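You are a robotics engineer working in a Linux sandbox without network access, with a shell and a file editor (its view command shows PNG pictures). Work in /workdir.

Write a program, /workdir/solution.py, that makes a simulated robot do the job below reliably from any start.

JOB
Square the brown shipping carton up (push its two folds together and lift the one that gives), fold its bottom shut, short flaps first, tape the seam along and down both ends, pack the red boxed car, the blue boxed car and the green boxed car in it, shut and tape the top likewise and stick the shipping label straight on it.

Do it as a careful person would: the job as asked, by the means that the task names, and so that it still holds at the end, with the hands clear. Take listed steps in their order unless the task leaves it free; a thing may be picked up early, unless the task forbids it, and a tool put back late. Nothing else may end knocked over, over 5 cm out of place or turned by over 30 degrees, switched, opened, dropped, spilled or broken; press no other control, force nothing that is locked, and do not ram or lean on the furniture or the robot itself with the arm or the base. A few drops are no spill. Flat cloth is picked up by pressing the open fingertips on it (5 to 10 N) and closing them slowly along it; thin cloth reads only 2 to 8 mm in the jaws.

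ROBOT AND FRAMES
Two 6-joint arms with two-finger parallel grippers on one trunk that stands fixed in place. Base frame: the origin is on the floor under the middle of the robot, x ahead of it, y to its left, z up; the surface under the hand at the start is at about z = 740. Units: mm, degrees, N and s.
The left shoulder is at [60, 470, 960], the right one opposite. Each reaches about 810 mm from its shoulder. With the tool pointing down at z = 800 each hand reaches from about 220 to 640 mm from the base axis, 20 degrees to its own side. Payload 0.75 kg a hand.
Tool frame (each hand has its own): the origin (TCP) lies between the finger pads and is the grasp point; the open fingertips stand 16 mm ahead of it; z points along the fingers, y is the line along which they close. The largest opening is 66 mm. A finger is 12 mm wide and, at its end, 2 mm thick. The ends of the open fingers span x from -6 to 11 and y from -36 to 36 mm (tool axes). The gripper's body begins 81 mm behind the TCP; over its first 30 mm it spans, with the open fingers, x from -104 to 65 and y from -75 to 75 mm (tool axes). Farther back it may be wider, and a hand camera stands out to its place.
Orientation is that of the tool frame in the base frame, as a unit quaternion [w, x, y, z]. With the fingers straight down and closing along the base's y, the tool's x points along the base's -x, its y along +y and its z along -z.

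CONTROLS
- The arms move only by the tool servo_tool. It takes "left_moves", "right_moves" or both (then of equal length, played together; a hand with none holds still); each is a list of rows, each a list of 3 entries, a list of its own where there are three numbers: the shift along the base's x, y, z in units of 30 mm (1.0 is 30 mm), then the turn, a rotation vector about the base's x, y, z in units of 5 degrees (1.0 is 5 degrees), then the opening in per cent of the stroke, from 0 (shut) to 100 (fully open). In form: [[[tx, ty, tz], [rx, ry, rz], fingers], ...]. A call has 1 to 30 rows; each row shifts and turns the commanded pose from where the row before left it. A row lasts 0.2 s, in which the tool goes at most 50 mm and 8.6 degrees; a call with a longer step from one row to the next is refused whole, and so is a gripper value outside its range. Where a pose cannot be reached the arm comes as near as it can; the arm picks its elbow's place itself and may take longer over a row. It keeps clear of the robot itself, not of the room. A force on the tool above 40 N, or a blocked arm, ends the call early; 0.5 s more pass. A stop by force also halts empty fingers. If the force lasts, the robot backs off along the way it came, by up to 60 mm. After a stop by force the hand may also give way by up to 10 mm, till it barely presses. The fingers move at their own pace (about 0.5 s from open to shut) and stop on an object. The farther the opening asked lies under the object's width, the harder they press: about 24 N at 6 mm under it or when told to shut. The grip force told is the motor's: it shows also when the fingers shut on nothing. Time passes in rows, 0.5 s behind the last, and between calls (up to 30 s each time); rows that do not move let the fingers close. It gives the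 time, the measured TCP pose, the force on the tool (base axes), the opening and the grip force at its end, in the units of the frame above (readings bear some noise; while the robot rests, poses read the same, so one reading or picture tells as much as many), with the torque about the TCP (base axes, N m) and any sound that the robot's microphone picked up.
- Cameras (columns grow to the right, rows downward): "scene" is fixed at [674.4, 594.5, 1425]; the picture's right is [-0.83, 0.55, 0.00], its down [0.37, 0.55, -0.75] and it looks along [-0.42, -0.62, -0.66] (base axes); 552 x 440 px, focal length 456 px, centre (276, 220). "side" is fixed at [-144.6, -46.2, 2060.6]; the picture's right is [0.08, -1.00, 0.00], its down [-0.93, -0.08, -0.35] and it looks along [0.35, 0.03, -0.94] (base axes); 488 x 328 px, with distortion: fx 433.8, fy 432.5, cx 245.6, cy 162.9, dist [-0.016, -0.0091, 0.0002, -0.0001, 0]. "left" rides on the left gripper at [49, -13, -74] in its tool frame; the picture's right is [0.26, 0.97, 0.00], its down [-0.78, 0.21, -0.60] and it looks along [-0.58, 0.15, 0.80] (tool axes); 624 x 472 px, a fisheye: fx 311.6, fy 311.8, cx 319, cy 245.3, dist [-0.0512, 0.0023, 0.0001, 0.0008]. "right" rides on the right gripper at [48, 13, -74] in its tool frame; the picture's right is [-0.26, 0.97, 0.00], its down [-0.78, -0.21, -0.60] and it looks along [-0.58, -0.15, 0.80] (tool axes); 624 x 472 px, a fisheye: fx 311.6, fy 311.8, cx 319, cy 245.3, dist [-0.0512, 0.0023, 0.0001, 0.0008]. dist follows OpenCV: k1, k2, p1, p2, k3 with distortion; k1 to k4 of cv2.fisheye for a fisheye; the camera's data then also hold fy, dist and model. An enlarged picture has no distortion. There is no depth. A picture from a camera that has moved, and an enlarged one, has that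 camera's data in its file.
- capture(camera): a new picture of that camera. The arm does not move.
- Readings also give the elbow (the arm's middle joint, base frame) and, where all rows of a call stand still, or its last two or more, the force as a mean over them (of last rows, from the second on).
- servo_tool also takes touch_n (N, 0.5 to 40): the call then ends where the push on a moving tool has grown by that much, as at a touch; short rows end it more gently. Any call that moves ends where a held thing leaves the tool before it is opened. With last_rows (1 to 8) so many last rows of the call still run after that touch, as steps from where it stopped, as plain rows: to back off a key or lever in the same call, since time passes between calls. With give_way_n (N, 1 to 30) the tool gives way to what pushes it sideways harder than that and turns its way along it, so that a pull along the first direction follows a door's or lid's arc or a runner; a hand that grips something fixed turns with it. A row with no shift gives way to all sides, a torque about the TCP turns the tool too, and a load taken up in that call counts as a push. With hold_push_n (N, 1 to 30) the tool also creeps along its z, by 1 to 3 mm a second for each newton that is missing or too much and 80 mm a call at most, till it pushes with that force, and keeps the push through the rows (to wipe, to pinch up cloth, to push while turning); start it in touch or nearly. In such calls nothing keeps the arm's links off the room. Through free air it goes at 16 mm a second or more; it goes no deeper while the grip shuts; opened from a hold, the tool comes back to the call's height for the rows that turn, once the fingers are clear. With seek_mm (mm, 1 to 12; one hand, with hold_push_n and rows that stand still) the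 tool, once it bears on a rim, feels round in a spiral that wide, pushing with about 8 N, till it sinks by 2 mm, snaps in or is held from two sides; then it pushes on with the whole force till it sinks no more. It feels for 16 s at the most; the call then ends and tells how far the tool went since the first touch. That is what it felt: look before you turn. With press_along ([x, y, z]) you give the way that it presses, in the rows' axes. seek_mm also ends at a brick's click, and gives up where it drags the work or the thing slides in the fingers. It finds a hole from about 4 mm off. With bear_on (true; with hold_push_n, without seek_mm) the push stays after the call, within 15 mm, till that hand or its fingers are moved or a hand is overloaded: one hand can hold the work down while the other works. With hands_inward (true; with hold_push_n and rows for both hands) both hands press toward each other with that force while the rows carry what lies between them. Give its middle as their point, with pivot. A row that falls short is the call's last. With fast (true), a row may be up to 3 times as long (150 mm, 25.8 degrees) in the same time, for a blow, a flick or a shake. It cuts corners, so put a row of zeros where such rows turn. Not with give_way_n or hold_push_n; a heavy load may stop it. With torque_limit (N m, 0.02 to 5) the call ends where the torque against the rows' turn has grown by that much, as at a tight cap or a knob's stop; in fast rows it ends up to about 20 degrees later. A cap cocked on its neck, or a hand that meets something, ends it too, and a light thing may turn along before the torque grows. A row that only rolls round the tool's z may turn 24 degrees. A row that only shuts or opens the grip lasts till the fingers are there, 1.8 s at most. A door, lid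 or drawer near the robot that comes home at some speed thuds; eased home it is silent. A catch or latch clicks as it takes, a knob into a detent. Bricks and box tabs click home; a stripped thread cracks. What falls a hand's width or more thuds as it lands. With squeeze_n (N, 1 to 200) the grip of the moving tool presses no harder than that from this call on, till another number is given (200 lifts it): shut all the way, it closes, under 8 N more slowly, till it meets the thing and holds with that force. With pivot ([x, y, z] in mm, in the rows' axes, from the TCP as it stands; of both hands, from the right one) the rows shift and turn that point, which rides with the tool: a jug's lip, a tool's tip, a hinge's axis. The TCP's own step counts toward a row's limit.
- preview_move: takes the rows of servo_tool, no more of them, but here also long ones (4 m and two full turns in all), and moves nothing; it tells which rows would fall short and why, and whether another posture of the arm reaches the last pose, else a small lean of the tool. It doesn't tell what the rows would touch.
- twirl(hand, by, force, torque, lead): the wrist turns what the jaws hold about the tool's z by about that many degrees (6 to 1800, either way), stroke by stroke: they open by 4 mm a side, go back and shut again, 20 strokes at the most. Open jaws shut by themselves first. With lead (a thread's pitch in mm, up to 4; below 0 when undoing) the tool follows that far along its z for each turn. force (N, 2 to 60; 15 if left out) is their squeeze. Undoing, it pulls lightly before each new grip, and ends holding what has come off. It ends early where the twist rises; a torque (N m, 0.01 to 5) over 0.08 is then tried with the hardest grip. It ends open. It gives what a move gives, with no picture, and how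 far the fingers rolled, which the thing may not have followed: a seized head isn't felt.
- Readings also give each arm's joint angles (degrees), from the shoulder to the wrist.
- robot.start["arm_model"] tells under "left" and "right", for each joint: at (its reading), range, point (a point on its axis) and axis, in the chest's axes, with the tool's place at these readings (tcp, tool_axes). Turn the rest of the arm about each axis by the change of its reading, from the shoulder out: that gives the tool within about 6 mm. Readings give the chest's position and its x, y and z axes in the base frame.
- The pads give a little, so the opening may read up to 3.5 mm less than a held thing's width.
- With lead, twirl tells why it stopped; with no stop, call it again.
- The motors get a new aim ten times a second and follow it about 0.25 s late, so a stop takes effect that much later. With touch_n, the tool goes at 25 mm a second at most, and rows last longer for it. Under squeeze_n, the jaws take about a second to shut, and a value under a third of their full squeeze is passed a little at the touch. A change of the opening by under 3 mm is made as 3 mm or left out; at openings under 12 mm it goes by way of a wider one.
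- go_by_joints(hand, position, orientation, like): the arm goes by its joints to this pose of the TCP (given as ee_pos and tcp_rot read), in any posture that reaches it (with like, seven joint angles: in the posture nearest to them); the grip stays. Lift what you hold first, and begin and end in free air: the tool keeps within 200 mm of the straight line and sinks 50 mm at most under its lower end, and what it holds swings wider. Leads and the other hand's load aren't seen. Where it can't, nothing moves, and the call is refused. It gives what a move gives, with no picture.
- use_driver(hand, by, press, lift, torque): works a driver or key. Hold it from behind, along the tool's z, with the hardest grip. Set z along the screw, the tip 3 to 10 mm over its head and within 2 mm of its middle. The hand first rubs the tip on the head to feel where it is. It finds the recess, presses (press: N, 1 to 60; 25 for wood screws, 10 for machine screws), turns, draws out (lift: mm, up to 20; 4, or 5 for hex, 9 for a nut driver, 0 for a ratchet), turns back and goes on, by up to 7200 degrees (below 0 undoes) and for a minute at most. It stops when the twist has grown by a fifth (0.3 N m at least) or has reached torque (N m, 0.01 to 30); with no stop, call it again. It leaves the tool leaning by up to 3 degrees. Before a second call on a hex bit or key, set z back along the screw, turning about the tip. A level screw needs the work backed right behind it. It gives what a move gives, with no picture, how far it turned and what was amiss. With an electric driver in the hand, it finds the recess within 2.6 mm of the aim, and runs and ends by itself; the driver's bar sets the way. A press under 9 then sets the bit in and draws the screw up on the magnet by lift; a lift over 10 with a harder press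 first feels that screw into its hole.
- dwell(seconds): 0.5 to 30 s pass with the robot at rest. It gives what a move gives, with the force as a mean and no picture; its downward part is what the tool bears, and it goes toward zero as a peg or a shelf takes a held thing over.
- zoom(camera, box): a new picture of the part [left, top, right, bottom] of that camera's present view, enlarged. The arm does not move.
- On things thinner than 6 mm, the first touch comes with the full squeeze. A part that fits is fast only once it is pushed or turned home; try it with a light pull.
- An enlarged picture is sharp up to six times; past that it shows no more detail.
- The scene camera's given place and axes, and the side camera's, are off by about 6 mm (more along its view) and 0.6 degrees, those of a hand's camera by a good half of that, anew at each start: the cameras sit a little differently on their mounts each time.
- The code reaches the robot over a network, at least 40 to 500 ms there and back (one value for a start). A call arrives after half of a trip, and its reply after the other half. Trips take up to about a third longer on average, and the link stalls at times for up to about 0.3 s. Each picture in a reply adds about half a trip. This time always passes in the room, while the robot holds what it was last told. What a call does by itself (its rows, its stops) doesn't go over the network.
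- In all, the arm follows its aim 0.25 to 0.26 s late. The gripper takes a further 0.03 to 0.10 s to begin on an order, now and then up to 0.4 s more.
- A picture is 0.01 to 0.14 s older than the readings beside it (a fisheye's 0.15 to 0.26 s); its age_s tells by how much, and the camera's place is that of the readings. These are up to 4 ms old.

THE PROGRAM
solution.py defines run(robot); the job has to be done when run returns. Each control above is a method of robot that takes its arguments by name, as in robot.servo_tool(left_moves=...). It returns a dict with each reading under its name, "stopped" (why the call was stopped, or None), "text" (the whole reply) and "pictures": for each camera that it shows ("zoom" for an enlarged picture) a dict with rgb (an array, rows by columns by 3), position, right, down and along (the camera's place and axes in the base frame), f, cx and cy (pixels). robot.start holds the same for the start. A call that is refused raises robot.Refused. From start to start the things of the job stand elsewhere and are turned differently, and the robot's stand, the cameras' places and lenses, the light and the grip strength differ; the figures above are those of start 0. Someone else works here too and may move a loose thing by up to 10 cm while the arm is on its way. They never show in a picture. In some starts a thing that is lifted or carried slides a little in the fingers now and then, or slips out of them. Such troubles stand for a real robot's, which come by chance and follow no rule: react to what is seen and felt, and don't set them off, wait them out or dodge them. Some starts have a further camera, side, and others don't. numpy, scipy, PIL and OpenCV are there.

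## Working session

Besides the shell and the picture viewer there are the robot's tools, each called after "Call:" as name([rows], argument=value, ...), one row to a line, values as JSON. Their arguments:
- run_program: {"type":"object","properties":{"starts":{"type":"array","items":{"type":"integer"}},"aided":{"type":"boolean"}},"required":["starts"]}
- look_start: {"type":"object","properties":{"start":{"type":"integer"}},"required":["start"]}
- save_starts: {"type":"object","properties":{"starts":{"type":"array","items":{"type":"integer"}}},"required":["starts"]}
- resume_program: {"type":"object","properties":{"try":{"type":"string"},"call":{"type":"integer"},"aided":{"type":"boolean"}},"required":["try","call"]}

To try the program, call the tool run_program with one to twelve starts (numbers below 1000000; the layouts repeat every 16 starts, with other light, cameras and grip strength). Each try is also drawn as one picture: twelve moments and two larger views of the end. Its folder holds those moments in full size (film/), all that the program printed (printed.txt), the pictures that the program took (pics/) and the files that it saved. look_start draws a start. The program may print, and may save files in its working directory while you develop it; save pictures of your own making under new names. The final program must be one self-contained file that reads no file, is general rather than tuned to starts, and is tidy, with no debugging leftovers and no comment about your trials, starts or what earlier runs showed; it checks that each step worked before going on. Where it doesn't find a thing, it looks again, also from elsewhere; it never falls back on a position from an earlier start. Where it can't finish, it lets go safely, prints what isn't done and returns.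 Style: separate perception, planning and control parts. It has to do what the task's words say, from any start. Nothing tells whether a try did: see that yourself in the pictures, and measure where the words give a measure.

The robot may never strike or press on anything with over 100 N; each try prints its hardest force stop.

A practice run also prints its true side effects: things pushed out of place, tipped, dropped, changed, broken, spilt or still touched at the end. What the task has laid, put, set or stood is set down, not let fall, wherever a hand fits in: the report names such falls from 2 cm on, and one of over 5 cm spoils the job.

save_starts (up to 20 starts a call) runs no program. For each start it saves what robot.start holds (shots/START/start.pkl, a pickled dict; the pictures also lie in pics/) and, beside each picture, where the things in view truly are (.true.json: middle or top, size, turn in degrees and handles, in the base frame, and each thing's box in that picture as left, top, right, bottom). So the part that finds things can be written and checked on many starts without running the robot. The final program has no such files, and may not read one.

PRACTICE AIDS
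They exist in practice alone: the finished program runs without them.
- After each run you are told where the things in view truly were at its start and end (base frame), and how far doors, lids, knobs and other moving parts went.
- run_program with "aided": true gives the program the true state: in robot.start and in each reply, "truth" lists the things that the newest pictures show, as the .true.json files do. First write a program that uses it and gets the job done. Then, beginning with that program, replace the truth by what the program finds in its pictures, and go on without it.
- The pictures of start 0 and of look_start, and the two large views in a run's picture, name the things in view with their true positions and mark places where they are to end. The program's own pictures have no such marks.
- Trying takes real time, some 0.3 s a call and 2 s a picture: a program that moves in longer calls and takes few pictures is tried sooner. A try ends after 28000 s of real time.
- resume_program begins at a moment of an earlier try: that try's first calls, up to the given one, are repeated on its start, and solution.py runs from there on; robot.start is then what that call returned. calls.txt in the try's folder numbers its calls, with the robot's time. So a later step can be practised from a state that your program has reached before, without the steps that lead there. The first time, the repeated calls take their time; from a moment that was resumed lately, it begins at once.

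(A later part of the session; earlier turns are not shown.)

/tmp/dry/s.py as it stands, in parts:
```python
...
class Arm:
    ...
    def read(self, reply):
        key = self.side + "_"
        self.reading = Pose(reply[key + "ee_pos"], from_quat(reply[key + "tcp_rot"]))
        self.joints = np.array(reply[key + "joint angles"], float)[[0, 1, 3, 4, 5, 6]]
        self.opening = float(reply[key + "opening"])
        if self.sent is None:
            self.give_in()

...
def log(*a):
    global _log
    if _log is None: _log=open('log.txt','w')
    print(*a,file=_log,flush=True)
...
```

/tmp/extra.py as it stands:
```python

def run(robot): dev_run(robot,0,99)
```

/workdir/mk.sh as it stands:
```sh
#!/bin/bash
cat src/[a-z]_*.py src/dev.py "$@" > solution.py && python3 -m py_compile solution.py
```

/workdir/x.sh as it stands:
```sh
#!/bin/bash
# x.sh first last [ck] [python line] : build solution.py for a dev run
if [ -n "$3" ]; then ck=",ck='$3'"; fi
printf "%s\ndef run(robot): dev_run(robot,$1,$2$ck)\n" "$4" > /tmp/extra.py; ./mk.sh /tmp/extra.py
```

```bash
cd /workdir && ./x.sh 0 99 "" && cat > marg.py <<'E'
"""marg.py prefix...: low tails of the perception measures"""
import glob,re,sys,collections
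A=collections.defaultdict(list)
for d in sorted(sum((glob.glob('runs/'+p+'*') for p in sys.argv[1:]),[])):
    try: L=open(d+'/log.txt').read().split('\n')
    except: continue
    st=0
    for l in L:
        if l.startswith('STAGE'): st=int(l.split()[1])
        m=re.match(r'  fit (\w+) (\w+) (\S*) .* a(-?\d\.\d+)',l)
        if m: A[m[1]+' '+('car' if m[2] in('red','blue','green') else m[2])].append((float(m[4]),d[-2:]+':'+m[3][1:4]))
        m=re.match(r'  carton (\S*) .* a(-?\d\.\d+)',l)
        if m: A['carton s%d'%st].append((float(m[2]),d[-2:]+':'+m[1][1:4]))
        m=re.match(r'  vote taped \w+ (\S*) (-?\d\.\d+)',l)
        if m: A['taped'].append((float(m[2]),d[-2:]+':'+m[1][1:4]))
        m=re.match(r'  calib \d+ \((.*?)\)',l)
        if m and m[1].count(',')>14: A['calib agreeing'].append((sum(int(x)<6 for x in m[1].split(',')),d[-2:]))
for k,v in sorted(A.items()):
    v.sort(); print(f'{k:20s} n{len(v):4d} med {v[len(v)//2][0]:.2f} |',' '.join(f'{a:.2f}@{w}' for a,w in v[:7]))
E
python3 marg.py 112 113 115 117 122 125
```

```text
calib agreeing       n  36 med 18.00 | 18.00@38 18.00@39 18.00@40 18.00@41 18.00@42 18.00@43 18.00@44
carton s10           n  59 med 0.82 | 0.75@93:540 0.76@45:607 0.76@50:571 0.76@60:518 0.76@70:515 0.77@38:604 0.77@40:566
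carton s11           n  60 med 0.79 | 0.67@45:654 0.67@81:592 0.68@80:641 0.69@83:564 0.70@40:613 0.70@60:594 0.70@62:578
carton s12           n  35 med 0.74 | 0.66@70:635 0.67@38:735 0.67@83:636 0.68@51:664 0.68@69:662 0.69@80:710 0.70@50:699
carton s13           n   8 med 0.82 | 0.79@70:661 0.80@38:762 0.80@50:726 0.80@75:806 0.82@93:683 0.83@47:786 0.83@69:688
carton s2            n 148 med 0.80 | 0.52@95:185 0.57@47:187 0.57@65:189 0.57@81:188 0.68@62:166 0.70@45:254 0.70@90:173
carton s3            n  34 med 0.83 | 0.71@81:212 0.76@48:205 0.77@62:191 0.77@93:210 0.77@95:209 0.79@45:280 0.79@47:212
carton s4            n  70 med 0.79 | 0.61@93:259 0.64@39:255 0.65@94:279 0.66@45:325 0.66@70:236 0.67@81:260 0.71@62:236
carton s5            n  33 med 0.76 | 0.65@39:340 0.66@40:362 0.66@60:314 0.66@80:326 0.67@94:351 0.69@83:307 0.70@41:354
carton s6            n  99 med 0.80 | 0.68@45:424 0.69@93:392 0.70@69:344 0.71@38:405 0.71@45:451 0.71@85:348 0.72@81:385
carton s7            n  14 med 0.81 | 0.75@73:436 0.78@80:424 0.79@51:422 0.79@71:518 0.79@83:402 0.80@39:440 0.80@47:439
carton s8            n   1 med 0.81 | 0.81@92:440
carton_stayed card   n 684 med 0.74 | 0.28@75:178 0.31@62:086 0.34@75:150 0.36@39:093 0.36@47:112 0.36@88:111 0.37@65:113
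find car             n 292 med 0.57 | 0.00@83:407 0.15@60:403 0.20@42:063 0.20@47:063 0.21@47:063 0.21@47:063 0.21@85:064
find dark            n  66 med 0.90 | 0.82@52:749 0.83@84:067 0.83@84:858 0.84@52:067 0.84@62:065 0.85@40:711 0.85@81:684
find tape            n  44 med 0.75 | 0.50@73:072 0.51@73:072 0.52@41:072 0.52@41:072 0.52@52:069 0.52@62:067 0.54@46:067
find_leaflet paper   n  36 med 0.66 | 0.11@95:046 0.36@84:046 0.42@81:045 0.49@41:047 0.53@65:045 0.54@40:047 0.55@74:047
in_hand car          n 194 med 0.68 | 0.19@94:480 0.29@84:523 0.30@94:448 0.32@80:499 0.33@94:509 0.34@52:447 0.34@70:409
in_hand paper        n  30 med 0.84 | 0.73@69:712 0.78@81:701 0.83@45:753 0.83@48:715 0.83@60:697 0.83@73:727 0.83@80:736
in_hand tape         n 136 med 0.63 | 0.30@74:263 0.34@80:281 0.36@47:711 0.37@80:292 0.38@80:664 0.44@47:721 0.45@50:646
label_lies paper     n  28 med 0.89 | 0.71@80:784 0.77@95:719 0.79@93:748 0.80@83:710 0.84@81:744 0.87@45:800 0.87@48:762
stayed car           n 114 med 0.91 | 0.00@74:470 0.00@92:397 0.17@88:460 0.55@80:433 0.56@75:570 0.58@60:407 0.64@51:457
stayed dark          n  30 med 0.63 | 0.44@50:736 0.50@82:810 0.53@69:697 0.54@90:681 0.55@48:702 0.56@45:739 0.56@73:713
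stayed tape          n 118 med 0.80 | 0.62@84:785 0.63@84:308 0.63@84:664 0.65@84:743 0.66@84:071 0.66@84:927 0.68@52:274
taped                n 200 med 0.95 | -0.95@82:708 0.54@42:688 0.54@51:325 0.54@51:664 0.55@83:307 0.58@75:779 0.59@95:649
```

```bash
cd /workdir && ls && wc -l src/*.py && cat x.sh && ls runs | tail -8
```

```text
H.pkl
__pycache__
cal1.py
cal2.py
cal3.py
col.py
dr.sh
dry.py
ed.py
ev.sh
exp
fr.py
fr2.py
fr3.py
lay.py
layouts.pkl
m.png
m2.png
marg.py
mk.sh
mont.py
old
pf.py
pics
r4.py
r5.py
r6.py
r7.py
r8.py
runs
shots
show.sh
sl.sh
sm.sh
solution.py
src
st.sh
start0
t1.py
t10.py
t11.py
t12.py
t13.py
t2.py
t3.py
t4.py
t5.py
t6.py
t7.py
t8.py
t9.py
tl.py
tp.py
tv.py
v1.py
v2.py
x.sh
   247 src/a_geom.py
    80 src/b_cam.py
   208 src/c_perc.py
   285 src/d_shape.py
   185 src/dev.py
   157 src/f_space.py
    61 src/g_post.py
   514 src/h_plan.py
   333 src/k_ctrl.py
   208 src/m_look.py
   791 src/p_job.py
  3069 total
#!/bin/bash
# x.sh first last [ck] [python line] : build solution.py for a dev run
if [ -n "$3" ]; then ck=",ck='$3'"; fi
printf "%s\ndef run(robot): dev_run(robot,$1,$2$ck)\n" "$4" > /tmp/extra.py; ./mk.sh /tmp/extra.py
123_start84
124_start82
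125_start88
125_start90
125_start92
125_start93
125_start94
125_start95
```

```bash
cd /workdir && cat src/dev.py && cat sm.sh && cat st.sh
```

```text
# ---------------------------------------------------------------- dev helpers
import pickle, time, sys, os, traceback
from PIL import Image
np.set_printoptions(precision=1, suppress=True, linewidth=220)
_log=None
def log(*a):
    global _log
    if _log is None: _log=open('log.txt','w')
    print(*a,file=_log,flush=True)
def short(n): return n.replace('brown shipping ','').replace('carton ','')
def iv(v): return '('+','.join(str(int(round(x))) for x in v)+')'
class Spy:
    def __init__(s,robot): s._r=robot; s.start=robot.start; s.Refused=robot.Refused; s.n=0; s.truth={}; s.fresh={}; s.clock=0; s.take(robot.start)
    def take(s,r):
        if 'truth' in r and r.get('pictures'): s.fresh={short(t['name']):t for t in r['truth']}; s.truth.update(s.fresh)
        s.clock=r.get('clock',s.clock); s.force={k:r.get(k+'_finger_force',0) for k in SIDES}
    def __getattr__(s,k):
        f=getattr(s._r,k)
        def g(**kw):
            r=f(**kw); s.n+=1; s.take(r)
            for q in SIDES:
                F=r.get(q+'_ft_force')
                if F is not None and k=='servo_tool' and np.linalg.norm(F)>33: log('    peak',s.n,q,iv(F),[x.name for x in traceback.extract_stack() if x.name in dir(Job)][-1:])
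            snd=[l for l in r['text'].split('\n') if l and not l.startswith(('stops so far','left_','right_','clock','chest','left joints allow','right joints allow','stopped'))] if k!='capture' else []
            if r.get('stopped') or snd: log('    !',s.n,k,r.get('stopped') or '',str(snd)[:200])
            return r
        return g
def _enc(v):
    if isinstance(v,Pose): return ('POSE',v.p,v.R)
    if isinstance(v,Box): return ('BOX',v.frame.p,v.frame.R,v.half*2)
    if isinstance(v,ArmErrors): return ('ERR',v.side,v.values)
    if isinstance(v,Grip): return ('GRIP',*map(_enc,v))
    if isinstance(v,Carton): return ('CARTON',_enc(v.rim),v.depth,v.flaps,v.skew)
    if isinstance(v,dict): return {k:_enc(x) for k,x in v.items()}
    if isinstance(v,list): return [_enc(x) for x in v]
    return v
def _dec(v):
    if isinstance(v,tuple) and v and isinstance(v[0],str):
        if v[0]=='POSE': return Pose(*v[1:])
        if v[0]=='BOX': return Box(Pose(*v[1:3]),v[3])
        if v[0]=='ERR': return ArmErrors(*v[1:])
        if v[0]=='GRIP': return Grip(*map(_dec,v[1:]))
        if v[0]=='CARTON': return Carton(_dec(v[1]),*v[2:])
    if isinstance(v,dict): return {k:_dec(x) for k,x in v.items()}
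    if isinstance(v,list): return [_dec(x) for x in v]
    return v
def dump_view(v,name,**extra):
    d=_enc({k:x for k,x in v.__dict__.items() if k in('pose','f','c','fisheye','dist','size','camera','joints','mount','table_tint')}); d['png']=cv2.imencode('.png',v.rgb)[1]; d['hid']=np.packbits(v.hidden); d['extra']=_enc(extra)
    pickle.dump(d,open(name+'.view','wb'))
def read_view(path):
    d=pickle.load(open(path,'rb')); v=View.__new__(View); v.rgb=cv2.imdecode(d.pop('png'),1); h=d.pop('hid'); v.hidden=np.unpackbits(h)[:v.rgb.shape[0]*v.rgb.shape[1]].reshape(v.rgb.shape[:2])>0
    v.tint=v.table_tint=None; v.ballots={}; v.__dict__.update(_dec(d)); v.name=os.path.basename(path)[:-5]; return v
def tpose(t): return Pose(t['centre'],rot_z(t['yaw']))
def tgun(t):
    c,h=vec(*t['centre']),vec(*t['handles'][0]); R=rot_z(t['yaw']); return Pose((c+h)/2-R@vec(-47,8.5,29),R)
def tight(rig,side,pose,without=()):
    room=rig.room(side,without); out=[]
    for q in rig.arms[side].errors.solutions(pose):
        g=room.gaps(q); n=room.names+['arm']; out.append(f"{iv(q)} m{joint_margin(q):.0f} "+' '.join(f'{n[k]}:{g[k]:.0f}' for k in np.argsort(g)[:3]))
    log('tight',side,' | '.join(out))
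def wrapf(owner,name,after=None,before=None):
    f=owner[name] if isinstance(owner,dict) else getattr(owner,name)
    def g(*a,**k):
        c=before and before(*a,**k); r=f(*a,**k); after and after(r,*a,**k); return r
    owner.__setitem__(name,g) if isinstance(owner,dict) else setattr(owner,name,g)
SHOT=[0]; CAMS=['scene']; HALF=230
def shoot(rig,p,half=None):
    for cam in CAMS:
        pic=rig.robot.capture(camera=cam)['pictures'][cam]; v=View(pic); im=v.rgb
        if cam not in SIDES:
            c=v.pixels(vec(*p)); h=(half or HALF)*v.f[0]/np.linalg.norm(vec(*p)-v.pose.p)
            b=[int(max(0,c[0]-h)),int(max(0,c[1]-h)),int(min(v.size[0],c[0]+h)),int(min(v.size[1],c[1]+h))]; im=cv2.resize(im[b[1]:b[3],b[0]:b[2]],None,fx=2,fy=2,interpolation=cv2.INTER_CUBIC)
        Image.fromarray(im).save(f'f{SHOT[0]:02d}{cam}.png')
    SHOT[0]+=1
def angle(rig):
    rig.robot.capture(camera='scene'); T=rig.robot.fresh
    return '[t%.0f a%.0f f%s]'%(rig.robot.clock,next((T[k]['now'] if k!='back wall' else 180-T[k]['now'] for k in('left wall','right wall','back wall') if k in T),-1),T.get('back bottom flap',{}).get('now'))
def probe(rig):
    rig.robot.capture(camera='scene'); T=rig.robot.fresh; c=lambda k:J.gauge.at(vec(*T[k]['centre']))
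    ax=[];off=[]; mid=(rig.left.tip+rig.right.tip)/2; hy=rig.left.pose.y
    for w in ('front','back','left','right'):
        P={k:c(n) for k,n in ((-1,w+' bottom flap'),(0,w+' wall'),(1,w+' top flap')) if n in T}; ks=sorted(P); d=90 if w in('front','back') else 86.2
        if len(ks)>1: a=unit(P[ks[-1]]-P[ks[0]]); ax.append(a); off.append([(r.tip-P[ks[0]])@a+ks[0]*d for r in (rig.left,rig.right)])
    if not ax: return '[?]'
    a=unit(np.mean(ax,0)); lw=next((T[k]['now'] if k!='back wall' else 180-T[k]['now'] for k in('left wall','right wall','back wall') if k in T),-1)
    return '[t%.0f a%.0f y%.0f,%.0f tip%.0f tw%.0f]'%(rig.robot.clock,lw,*np.mean(off,0),np.degrees(np.arcsin(-a[2])),np.degrees(np.arccos(min(1,abs(a@hy)))))
J=None; DRY=False
Room.names=property(lambda r:list(r.boxes))
def instrument():
    G=globals()
    def init(s,*a):
        Exception.__init__(s,*a); st=traceback.extract_stack()[:-1]; log('  TROUBLE',J.rig.robot.n,*a,'@',' '.join(f'{f.name}:{f.lineno}' for f in st[-6:] if f.name not in('g','dev_run')))
    Trouble.__init__=init
    def looked(v,rig,cam):
        v.name=f'v{rig.robot.n:04d}{cam}'; w=J.watch
        dump_view(v,v.name,truth=rig.robot.fresh,carton=w.carton,places=w.places,arms={s:a.pose for s,a in rig.arms.items()},held=J.held)
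    DRY or wrapf(Rig,'look',looked)
    perform=Rig.perform
    def perf(rig,steps,lag=30.):
        out=[]
        try:
            for s in steps:
                try: perform(rig,[s],lag)
                finally:
                    out.append('/'.join(iv(rig.arms[k].lag()) for k in s.hands))
                    if G.get('PROBE') and G['PROBE'](sys._getframe(1).f_code.co_name,len(steps)): out[-1]+=probe(rig)
                    if G.get('FILM') and G['FILM'](sys._getframe(1).f_code.co_name,len(steps)): shoot(rig,np.mean([rig.arms[k].tip for k in s.hands],axis=0))
        finally: DRY or log('   do',sys._getframe(1).f_code.co_name,sys._getframe(1).f_lineno,f'#{rig.robot.n}',' '.join(out))
    Rig.perform=perf
    wrapf(Rig,'grip',lambda r,rig,side,o: log('   grip',side,o,r,'%.1fN'%rig.robot.force[side]))
    def chosen(r,options,rate,*a,**k):
        if any(f.name=='choose' for f in traceback.extract_stack()) or G.get('INNER'): return
        who=sys._getframe(2).f_code.co_name
        if who in('best_pinch','best_drag','best_grip','best_home','best_standing') and r[1]>8: return
        log('  chose',who,desc(r[0]),'%.0f'%r[1])
        if r[1]<5:
            G['INNER']=1
            for o in ([r[0]] if r[0] is not None else [o for o,c in sorted(options,key=lambda p:p[1])[:2]]):
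                v=[]
                for x in rate(o):
                    v.append('%.0f'%x)
                    if x<-99: break
                log('  rated',who,desc(o),' '.join(v))
            G['INNER']=0
    wrapf(G,'choose',chosen)
    def explain(rig,steps,grips,without=('carton',),pace=1):
        for side,grip in grips.items():
            hand=rig.arms[side].hand(grip); P=track(steps,side); q,sc=rig.best_posture(side,P,without,hand)
            if q is not None and sc<5:
                room=rig.room(side,without,hand,True); P=[a.toward(b,x) for a,b in zip(P,P[1:]+P[-1:]) for x in (0,.25,.5,.75)]; w=[]
                for i,q in enumerate(room.follow(P,q) or []): g=room.gaps(q)[:-1]; w.append(min((g.min(),room.names[g.argmin()]),(2*joint_margin(q),'joint'),(q[2]-20,'elbow'),(2*abs(q[4])-10,'wrist'))+(i/4,iv(q)))
                log('  tight',[f.name for f in traceback.extract_stack() if f.name in dir(Job) and f.name not in('at_carton','achieve','attempt')][-1],side,'%.0f'%sc,'%.0f %s step%.1f %s'%min(w) if w else '')
    wrapf(Rig,'begin',before=explain)
    if DRY: return
    def mid(r,w):
        if sys._getframe(2).f_code.co_name=='square_up': J.rig.dwell(0.5); log('  CK call',J.rig.robot.n); pickle.dump((J.rig.robot.n,state(J)),open(f'stage2_{J.rig.robot.n}.pkl','wb'))
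    wrapf(Watch,'see_carton',mid)
    nm=lambda views:','.join(getattr(v,'name','?')[1:6] for v in views[:5])
    def shadow(stuff,frame):
        T=J.rig.robot.fresh; k={'red':'red boxed car','blue':'blue boxed car','green':'green boxed car','tape':'red tape gun','dark':'shipping label','paper':'shipping label'}.get(stuff)
        if k not in T or 'centre' not in T[k]: return ''
        t=J.gauge@(tgun(T[k]) if stuff=='tape' else tpose(T[k])); return f"err{iv(frame.p-t.p)} {wrap(yaw_of(frame.x)-yaw_of(t.x),180):.0f} tilt{T[k].get('tilt')}"
    def fitted(r,views,shape,frame,*a):
        who=sys._getframe(2).f_code.co_name
        if who!='fit_carton': log('  fit',who,shape[0].stuff,nm(views),desc(r.frame),'d',np.round(r.values,1),'a%.2f'%r.agreement,shadow(shape[0].stuff,r.frame))
    wrapf(G,'fit_on_table',fitted); wrapf(G,'fit_held',fitted)
    def cfit(r,views,e):
        T=J.rig.robot.truth; s=' '.join(''.join(w[0] for w in k.split())+'=%g'%t['now'] for k,t in sorted(T.items()) if 'now' in t and abs(t['now'])>0.9 and k not in ('back wall','right wall'))
        if 'inside' in T: t=J.gauge@Pose(T['inside']['top'],rot_z(T['inside']['yaw'])); s+=f" err{iv((r[0].rim.p-t.p)[:2])} {wrap(yaw_of(r[0].rim.x)-yaw_of(t.x),180):.0f}"
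        log('  carton',nm(views),desc(r[0].rim),'d',iv(r[0].rim.p-e.rim.p),iv(r[0].flaps),'skew%.0f a%.2f'%(r[0].skew,r[1]),'|',s)
    wrapf(G,'fit_carton',cfit); wrapf(G,'fit_tube',cfit)
    wrapf(G,'mean_vote',lambda r,views,stuff,pts: log('  vote',sys._getframe(2).f_code.co_name,stuff,nm(views),'%.2f'%r))
    wrapf(Job,'run_tape',lambda r,*a: log('  heard',r))
    wrapf(G,'calibrate_arms',lambda r,shots,*a: len(shots)>7 and log('  calib',len(shots),iv(r[2]),desc(r[0])))
    wrapf(G,'spot',lambda r,views,shape,*a: log('  spot',shape[0].stuff,desc(r)))
def desc(o):
    if isinstance(o,Pose): return f'{iv(o.p)}{yaw_of(o.x):.0f}'
    if isinstance(o,Grip): return 'G'+iv(o.at.p)+iv(o.at.z*10)
    if isinstance(o,(tuple,list)): return '['+' '.join(map(desc,o))+']'
    return str(o)
def state(job):
    w=job.watch; r=job.rig
    return _enc(dict(arms={k:a.__dict__ for k,a in r.arms.items()},things=r.things,tints=r.table_tints,truth=r.robot.truth,watch={k:v for k,v in w.__dict__.items() if k not in('rig','views')},job={k:v for k,v in job.__dict__.items() if k not in('rig','watch')}))
def dev_run(robot,first=0,last=99,ck=None,after=None):
    global J
    robot=Spy(robot); instrument()
    if ck:
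        import glob; C=[pickle.load(open(f,'rb')) for c in ck.split(',') for f in glob.glob(f'/workdir/runs/{c}*/stage{first}.pkl')+glob.glob(f'/workdir/runs/{c}*/stage{first}_*.pkl')]
        n,d=min(C,key=lambda c:sum(np.abs(c[1]['arms'][s]['reading'][1]-robot.start[s+'_ee_pos']).sum() for s in SIDES)); d=_dec(d); robot.start=dict(robot.start,pictures={}); robot.n=n
    job=J=Job(robot); job.gauge=Pose()
    if ck:
        for s,a in d['arms'].items(): job.rig.arms[s].__dict__.update(a)
        job.rig.things=d['things']; job.rig.table_tints=d['tints']; robot.truth={**d['truth'],**robot.truth}; job.watch.__dict__.update(d['watch']); job.__dict__.update(d['job']); job.rig.note(robot.start)
        if job.watch.carton is None: job.watch.know(lying_tube(job.watch.flat,FLAT_ANGLE))
        if first>2: job.watch.square=True
    for k,(name,stage) in list(enumerate(job.stages()))[first:last+1]:
        log('STAGE',k,name,'call',robot.n,'clock',robot.clock,'cpu %.0f'%time.process_time())
        try: stage()
        except (Trouble,robot.Refused) as e: log('GAVE UP',repr(e)); return job
        if k==0 and 'carton' in robot.truth and not DRY:
            c=robot.truth['carton']; fl=lowest_wall(job.watch.carton); job.gauge=fl@Pose(c['centre'][:2]+[740],rot_z(c['yaw'])).inv(); log('  gauge',iv(fl.p-c['centre']),'%.1f'%yaw_of(job.gauge.x))
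        job.rig.dwell(0.5); pickle.dump((robot.n,state(job)),open(f'stage{k+1}.pkl','wb'))
    log('END call',robot.n,'clock',robot.clock,'cpu %.0f'%time.process_time()); after and after(job)
    return job
#!/bin/bash
# sm.sh prefix : troubles and outcome of runs
for d in runs/$1*; do echo "== $d $(tail -1 $d/log.txt | cut -c1-120)"; awk '/^STAGE/{st=$2} /TROUBLE|^    !/{print "  s" st, $0}' $d/log.txt | grep -v "heard: \(rip\|a rip\)" | sed 's/; the commanded pose is now the measured one//; s/_run_code:88 <module>:74//' | cut -c1-${2:-200} | head -${3:-14}; done
#!/bin/bash
# st.sh run stage [cut] [head]
awk -v s=$2 '/^STAGE/{st=$2} st==s' runs/$1*/log.txt | sed 's/; the commanded pose is now the measured one//' | cut -c1-${3:-220} | head -${4:-70}
```

```bash
cd /workdir && ./x.sh 0 99 "" && wc -l solution.py && cat src/a_geom.py src/b_cam.py
```

```text
3071 solution.py
from collections import namedtuple
from copy import copy
from functools import partial
from itertools import product

import numpy as np
import cv2
from scipy.spatial.transform import Rotation
from scipy.optimize import least_squares, minimize
from scipy.spatial.distance import cdist
from scipy import ndimage

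# ---------------------------------------------------------------- geometry

EX, EY, EZ = np.eye(3)


def vec(*values):
    return np.array(values, float)


def lattice(*axes):
    return np.array(list(product(*axes)), float)


def unit(v):
    v = np.asarray(v, float)
    return v / np.linalg.norm(v)


def turn(axis, degrees):
    return Rotation.from_rotvec(unit(axis) * np.radians(degrees)).as_matrix()


def from_rotvec(degrees):
    return Rotation.from_rotvec(np.radians(degrees)).as_matrix()


def to_rotvec(R):
    return np.degrees(Rotation.from_matrix(R).as_rotvec())


def from_quat(q):
    return Rotation.from_quat([q[1], q[2], q[3], q[0]]).as_matrix()


def to_quat(R):
    x, y, z, w = Rotation.from_matrix(R).as_quat()
    return [float(w), float(x), float(y), float(z)]


def wrap(degrees, period=360.0):
    return (degrees + period / 2) % period - period / 2


def heading(degrees):
    a = np.radians(degrees)
    return vec(np.cos(a), np.sin(a), 0.0)


def yaw_of(v):
    return float(np.degrees(np.arctan2(v[1], v[0])))


def axes_zy(z, y):
    """Tool axes with the fingers along z, closing as nearly as possible along y."""
    z = unit(z)
    x = unit(np.cross(y, z))
    return np.column_stack([x, np.cross(z, x), z])


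def axes_zx(z, x):
    """Tool axes with the fingers along z and the camera side as nearly as possible along x."""
    return axes_zy(z, np.cross(z, x))


class Pose:
    """A rigid frame: origin p (mm) and axes R."""

    def __init__(self, p=(0, 0, 0), R=None):
        self.p = np.array(p, float)
        self.R = np.eye(3) if R is None else np.array(R, float)

    def __matmul__(self, other):
        return Pose(self.p + self.R @ other.p, self.R @ other.R)

    def inv(self):
        return Pose(-self.R.T @ self.p, self.R.T)

    def at(self, *local):
        """Base coordinates of a point, or of an array of points, given in this frame."""
        local = np.asarray(local[0] if len(local) == 1 else local, float)
        return local @ self.R.T + self.p

    def local(self, points):
        return (np.asarray(points, float) - self.p) @ self.R

    def shifted(self, *by):
        return Pose(self.p + np.asarray(by[0] if len(by) == 1 else by, float), self.R)

    def advanced(self, mm):
        return self.shifted(self.z * mm)

    def turned(self, axis, degrees, about=None):
        about = self.p if about is None else np.asarray(about, float)
        R = turn(axis, degrees)
        return Pose(about + R @ (self.p - about), R @ self.R)

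    def toward(self, other, share):
        return Pose(self.p + share * (other.p - self.p),
                    from_rotvec(share * to_rotvec(other.R @ self.R.T)) @ self.R)

    def gap(self, other):
        """Distance (mm) and angle (degrees) to another pose."""
        return (float(np.linalg.norm(other.p - self.p)),
                float(np.linalg.norm(to_rotvec(other.R @ self.R.T))))

    x = property(lambda self: self.R[:, 0])
    y = property(lambda self: self.R[:, 1])
    z = property(lambda self: self.R[:, 2])


# ---------------------------------------------------------------- arm kinematics

SIDES = ("left", "right")
SIDE = {"left": -1.0, "right": 1.0}
UPPER_ARM, UPPER_BEND, FOREARM, HAND = 305.9, 11.31, 300.0, 199.7
WRIST_BENT = 9.0
JOINT_LOW = vec(-175, -104, 2, -175, -105, -175)
JOINT_HIGH = vec(175, 70, 178, 175, 126, 175)


def shoulder(side):
    return vec(60, -470 * SIDE[side], 960)


def rot_y(degrees):
    c, s = np.cos(np.radians(degrees)), np.sin(np.radians(degrees))
    return np.array([[c, 0, s], [0, 1, 0], [-s, 0, c]])


def rot_z(degrees):
    c, s = np.cos(np.radians(degrees)), np.sin(np.radians(degrees))
    return np.array([[c, -s, 0], [s, c, 0], [0, 0, 1]])


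def arm_chain(side, q):
    """Elbow, wrist and tool pose for six joint angles."""
    s = SIDE[side]
    base = rot_z(s * q[0])
    elbow = shoulder(side) + base @ rot_y(q[1] + UPPER_BEND)[:, 2] * UPPER_ARM
    fore = base @ rot_y(q[1] + q[2])
    wrist = elbow + fore[:, 2] * FOREARM
    R = fore @ rot_z(s * q[3]) @ rot_y(q[4]) @ rot_z(s * q[5])
    return elbow, wrist, Pose(wrist + R[:, 2] * HAND, R)


def arm_solutions(side, pose):
    """Both wrist postures that give a tool pose, joint limits aside; none beyond the reach."""
    s = SIDE[side]
    w = pose.p - pose.z * HAND - shoulder(side)
    reach = np.linalg.norm(w)
    cos_bend = (reach ** 2 - UPPER_ARM ** 2 - FOREARM ** 2) / (2 * UPPER_ARM * FOREARM)
    if abs(cos_bend) >= 1:
        return []
    bend = np.arccos(cos_bend)
    lean = np.arctan2(np.hypot(w[0], w[1]), w[2]) - np.arctan2(
        FOREARM * np.sin(bend), UPPER_ARM + FOREARM * np.cos(bend))
    q0, q1, q2 = yaw_of(w), np.degrees(lean) - UPPER_BEND, np.degrees(bend) + UPPER_BEND
    M = (rot_z(q0) @ rot_y(q1 + q2)).T @ pose.R
    q4 = np.degrees(np.arccos(np.clip(M[2, 2], -1, 1)))
    q3 = np.degrees(np.arctan2(M[1, 2], M[0, 2]))
    q5 = np.degrees(np.arctan2(M[2, 1], -M[2, 0]))
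    return [vec(s * q0, q1, q2, s * q3, q4, s * q5),
            vec(s * q0, q1, q2, wrap(s * q3 + 180), -q4, wrap(s * q5 + 180))]


def joint_axes(side, q):
    """Each joint's axis and a point on it; also the tool's pose."""
    elbow, wrist, tool = arm_chain(side, q)
    s, root = SIDE[side], shoulder(side)
    base = rot_z(s * q[0])
    fore = base @ rot_y(q[1] + q[2])
    axes = np.array([s * EZ, base[:, 1], base[:, 1], s * fore[:, 2], fore @ rot_z(s * q[3])[:, 1], s * tool.z])
    return axes, np.array([root, root, elbow, wrist, wrist, wrist]), tool


def levers(side, q, point):
    """Torque on each joint (N m) for each newton along x, y and z at a point of the tool."""
    axes, pivots, tool = joint_axes(side, q)
    return np.cross(axes, tool.at(point) - pivots) / 1000


def own_weight(side, q):
    """What the arm's weight puts on each joint (N m)."""
    axes, pivots, tool = joint_axes(side, q)
    root, elbow, wrist = pivots[1:4]
    masses = [(0.8, root + 0.7 * (elbow - root), 1), (0.75, elbow + 0.6 * (wrist - elbow), 2),
              (0.75, tool.at(-8, 0, -115), 5)]
    return sum(np.cross(axes, centre - pivots)[:, 2] * -9.81 * kg * (np.arange(6) <= last)
               for kg, centre, last in masses) / 1000


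def joint_margin(q):
    return float(min((q - JOINT_LOW).min(), (JOINT_HIGH - q).min()))


def nearest_joints(side, pose, joints):
    solutions = arm_solutions(side, pose)
    if not solutions:
        return None
    return min(solutions, key=lambda q: np.abs(wrap(q - joints)).sum())


def nudge(values):
    """A small rigid motion from three shifts (mm) and three turns (degrees)."""
    return Pose(values[:3], from_rotvec(values[3:6]))


class ArmErrors:
    """How an arm truly differs from its readings: joint zeros, camera mount and foot."""

    SPREAD = vec(1.5, .5, .5, 2, 3, 2.5, 3, 3, 3, .35, .35, .35, 3, 3, 2, .25, .25)

    def __init__(self, side, values=None):
        self.side = side
        self.values = np.zeros(len(self.SPREAD)) if values is None else np.array(values)
        self.zeros = self.values[:6]
        self.mount = nudge(self.values[6:12])
        foot = Pose(shoulder(side))
        self.foot = foot @ nudge(np.append(self.values[12:], 0.0)) @ foot.inv()

    def tool(self, joints):
        """The true tool pose at these joint readings."""
        return self.foot @ arm_chain(self.side, joints + self.zeros)[2]

    def camera(self, view):
        """The true pose of the hand's camera when it took a picture."""
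        return self.tool(view.joints) @ view.mount @ self.mount

    def solutions(self, pose):
        """The joint readings at which the tool truly has this pose."""
        return [wrap(q - self.zeros) for q in arm_solutions(self.side, self.foot.inv() @ pose)]

    def joints(self, pose, near):
        solutions = self.solutions(pose)
        return min(solutions, key=lambda q: np.abs(wrap(q - near)).sum()) if solutions else None


# ---------------------------------------------------------------- camera model

class View:
    """A picture with the model of the camera that took it."""

    def __init__(self, picture):
        self.rgb = np.ascontiguousarray(picture["rgb"])
        R = np.column_stack([picture["right"], picture["down"], picture["along"]])
        self.pose = Pose(picture["position"], Rotation.from_matrix(R).as_matrix())
        self.f = vec(picture["f"], picture.get("fy", picture["f"]))
        self.c = vec(picture["cx"], picture["cy"])
        self.fisheye = picture.get("model") == "fisheye"
        self.dist = np.array(picture.get("dist", np.zeros(5)), float)
        self.size = vec(self.rgb.shape[1], self.rgb.shape[0])
        self.hidden = np.zeros(self.rgb.shape[:2], bool)
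        self.table_tint = self.tint = self.light = None
        self.ballots = {}

    def _fisheye_radius(self, angle):
        k, a2 = self.dist, angle * angle
        return angle * (1 + a2 * (k[0] + a2 * (k[1] + a2 * (k[2] + a2 * k[3]))))

    def _radial_gain(self, r2):
        return 1 + r2 * (self.dist[0] + r2 * self.dist[1])

    def pixels(self, points, pose=None):
        """Where points of the base frame show, as array indices (column, row)."""
        q = (pose or self.pose).local(points)
        if self.fisheye:
            r = np.maximum(np.hypot(q[..., 0], q[..., 1]), 1e-9)
            xy = q[..., :2] * (self._fisheye_radius(np.arctan2(r, q[..., 2])) / r)[..., None]
        else:
            xy = q[..., :2] / np.maximum(q[..., 2:], 1e-3)
            xy = xy * self._radial_gain(np.minimum((xy ** 2).sum(-1, keepdims=True), 2.0))
        return xy * self.f + self.c - 0.5

    def rays(self, pixels, pose=None):
        """Unit directions, in the base frame, along which pixels look."""
        xy = (np.asarray(pixels, float) + 0.5 - self.c) / self.f
        if self.fisheye:
            r = np.maximum(np.linalg.norm(xy, axis=-1, keepdims=True), 1e-9)
            angle = r.copy()
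            for _ in range(8):
                angle = angle + r - self._fisheye_radius(angle)
            d = np.concatenate([xy / r * np.sin(angle), np.cos(angle)], -1)
        else:
            ideal = xy
            for _ in range(5):
                ideal = xy / self._radial_gain((ideal ** 2).sum(-1, keepdims=True))
            d = np.concatenate([ideal, np.ones_like(xy[..., :1])], -1)
            d /= np.linalg.norm(d, axis=-1, keepdims=True)
        return d @ (pose or self.pose).R.T

    def without(self, balls):
        """The same view, blind to what lies behind these balls (x, y, z, radius) or outside a fisheye's circle."""
        step = 4
        grid = np.stack(np.meshgrid(*[np.arange(step / 2, n, step) - 0.5 for n in self.size]), -1)
        rays, offsets = self.rays(grid), balls[:, :3] - self.pose.p
        distance = np.linalg.norm(offsets, axis=1)
        apart = distance > 1.5 * balls[:, 3]
        edge = np.sqrt(np.maximum(distance ** 2 - (1.15 * balls[:, 3] + 1.5) ** 2, 0))
        hidden = (rays @ offsets[apart].T > edge[apart]).any(-1)
        if self.fisheye:
            hidden |= np.linalg.norm(grid - self.c, axis=-1) > 0.5 * self.size[0]
        view = copy(self)
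        view.hidden = self.hidden | (cv2.resize(hidden.astype(np.float32), self.rgb.shape[1::-1]) > 0.25)
        view.ballots = {}
        return view

    def inside(self, pixels, margin=2):
        return np.all((pixels >= margin) & (pixels <= self.size - 1 - margin), axis=-1)


def hand_camera(side):
    """A hand camera's nominal pose in its tool's frame."""
    s = SIDE[side]
    R = np.column_stack([(-0.26 * s, 0.97, 0), (-0.78, -0.21 * s, -0.6), (-0.58, -0.15 * s, 0.8)])
    return Pose((48.5, 13 * s, -74), Rotation.from_matrix(R).as_matrix())
```

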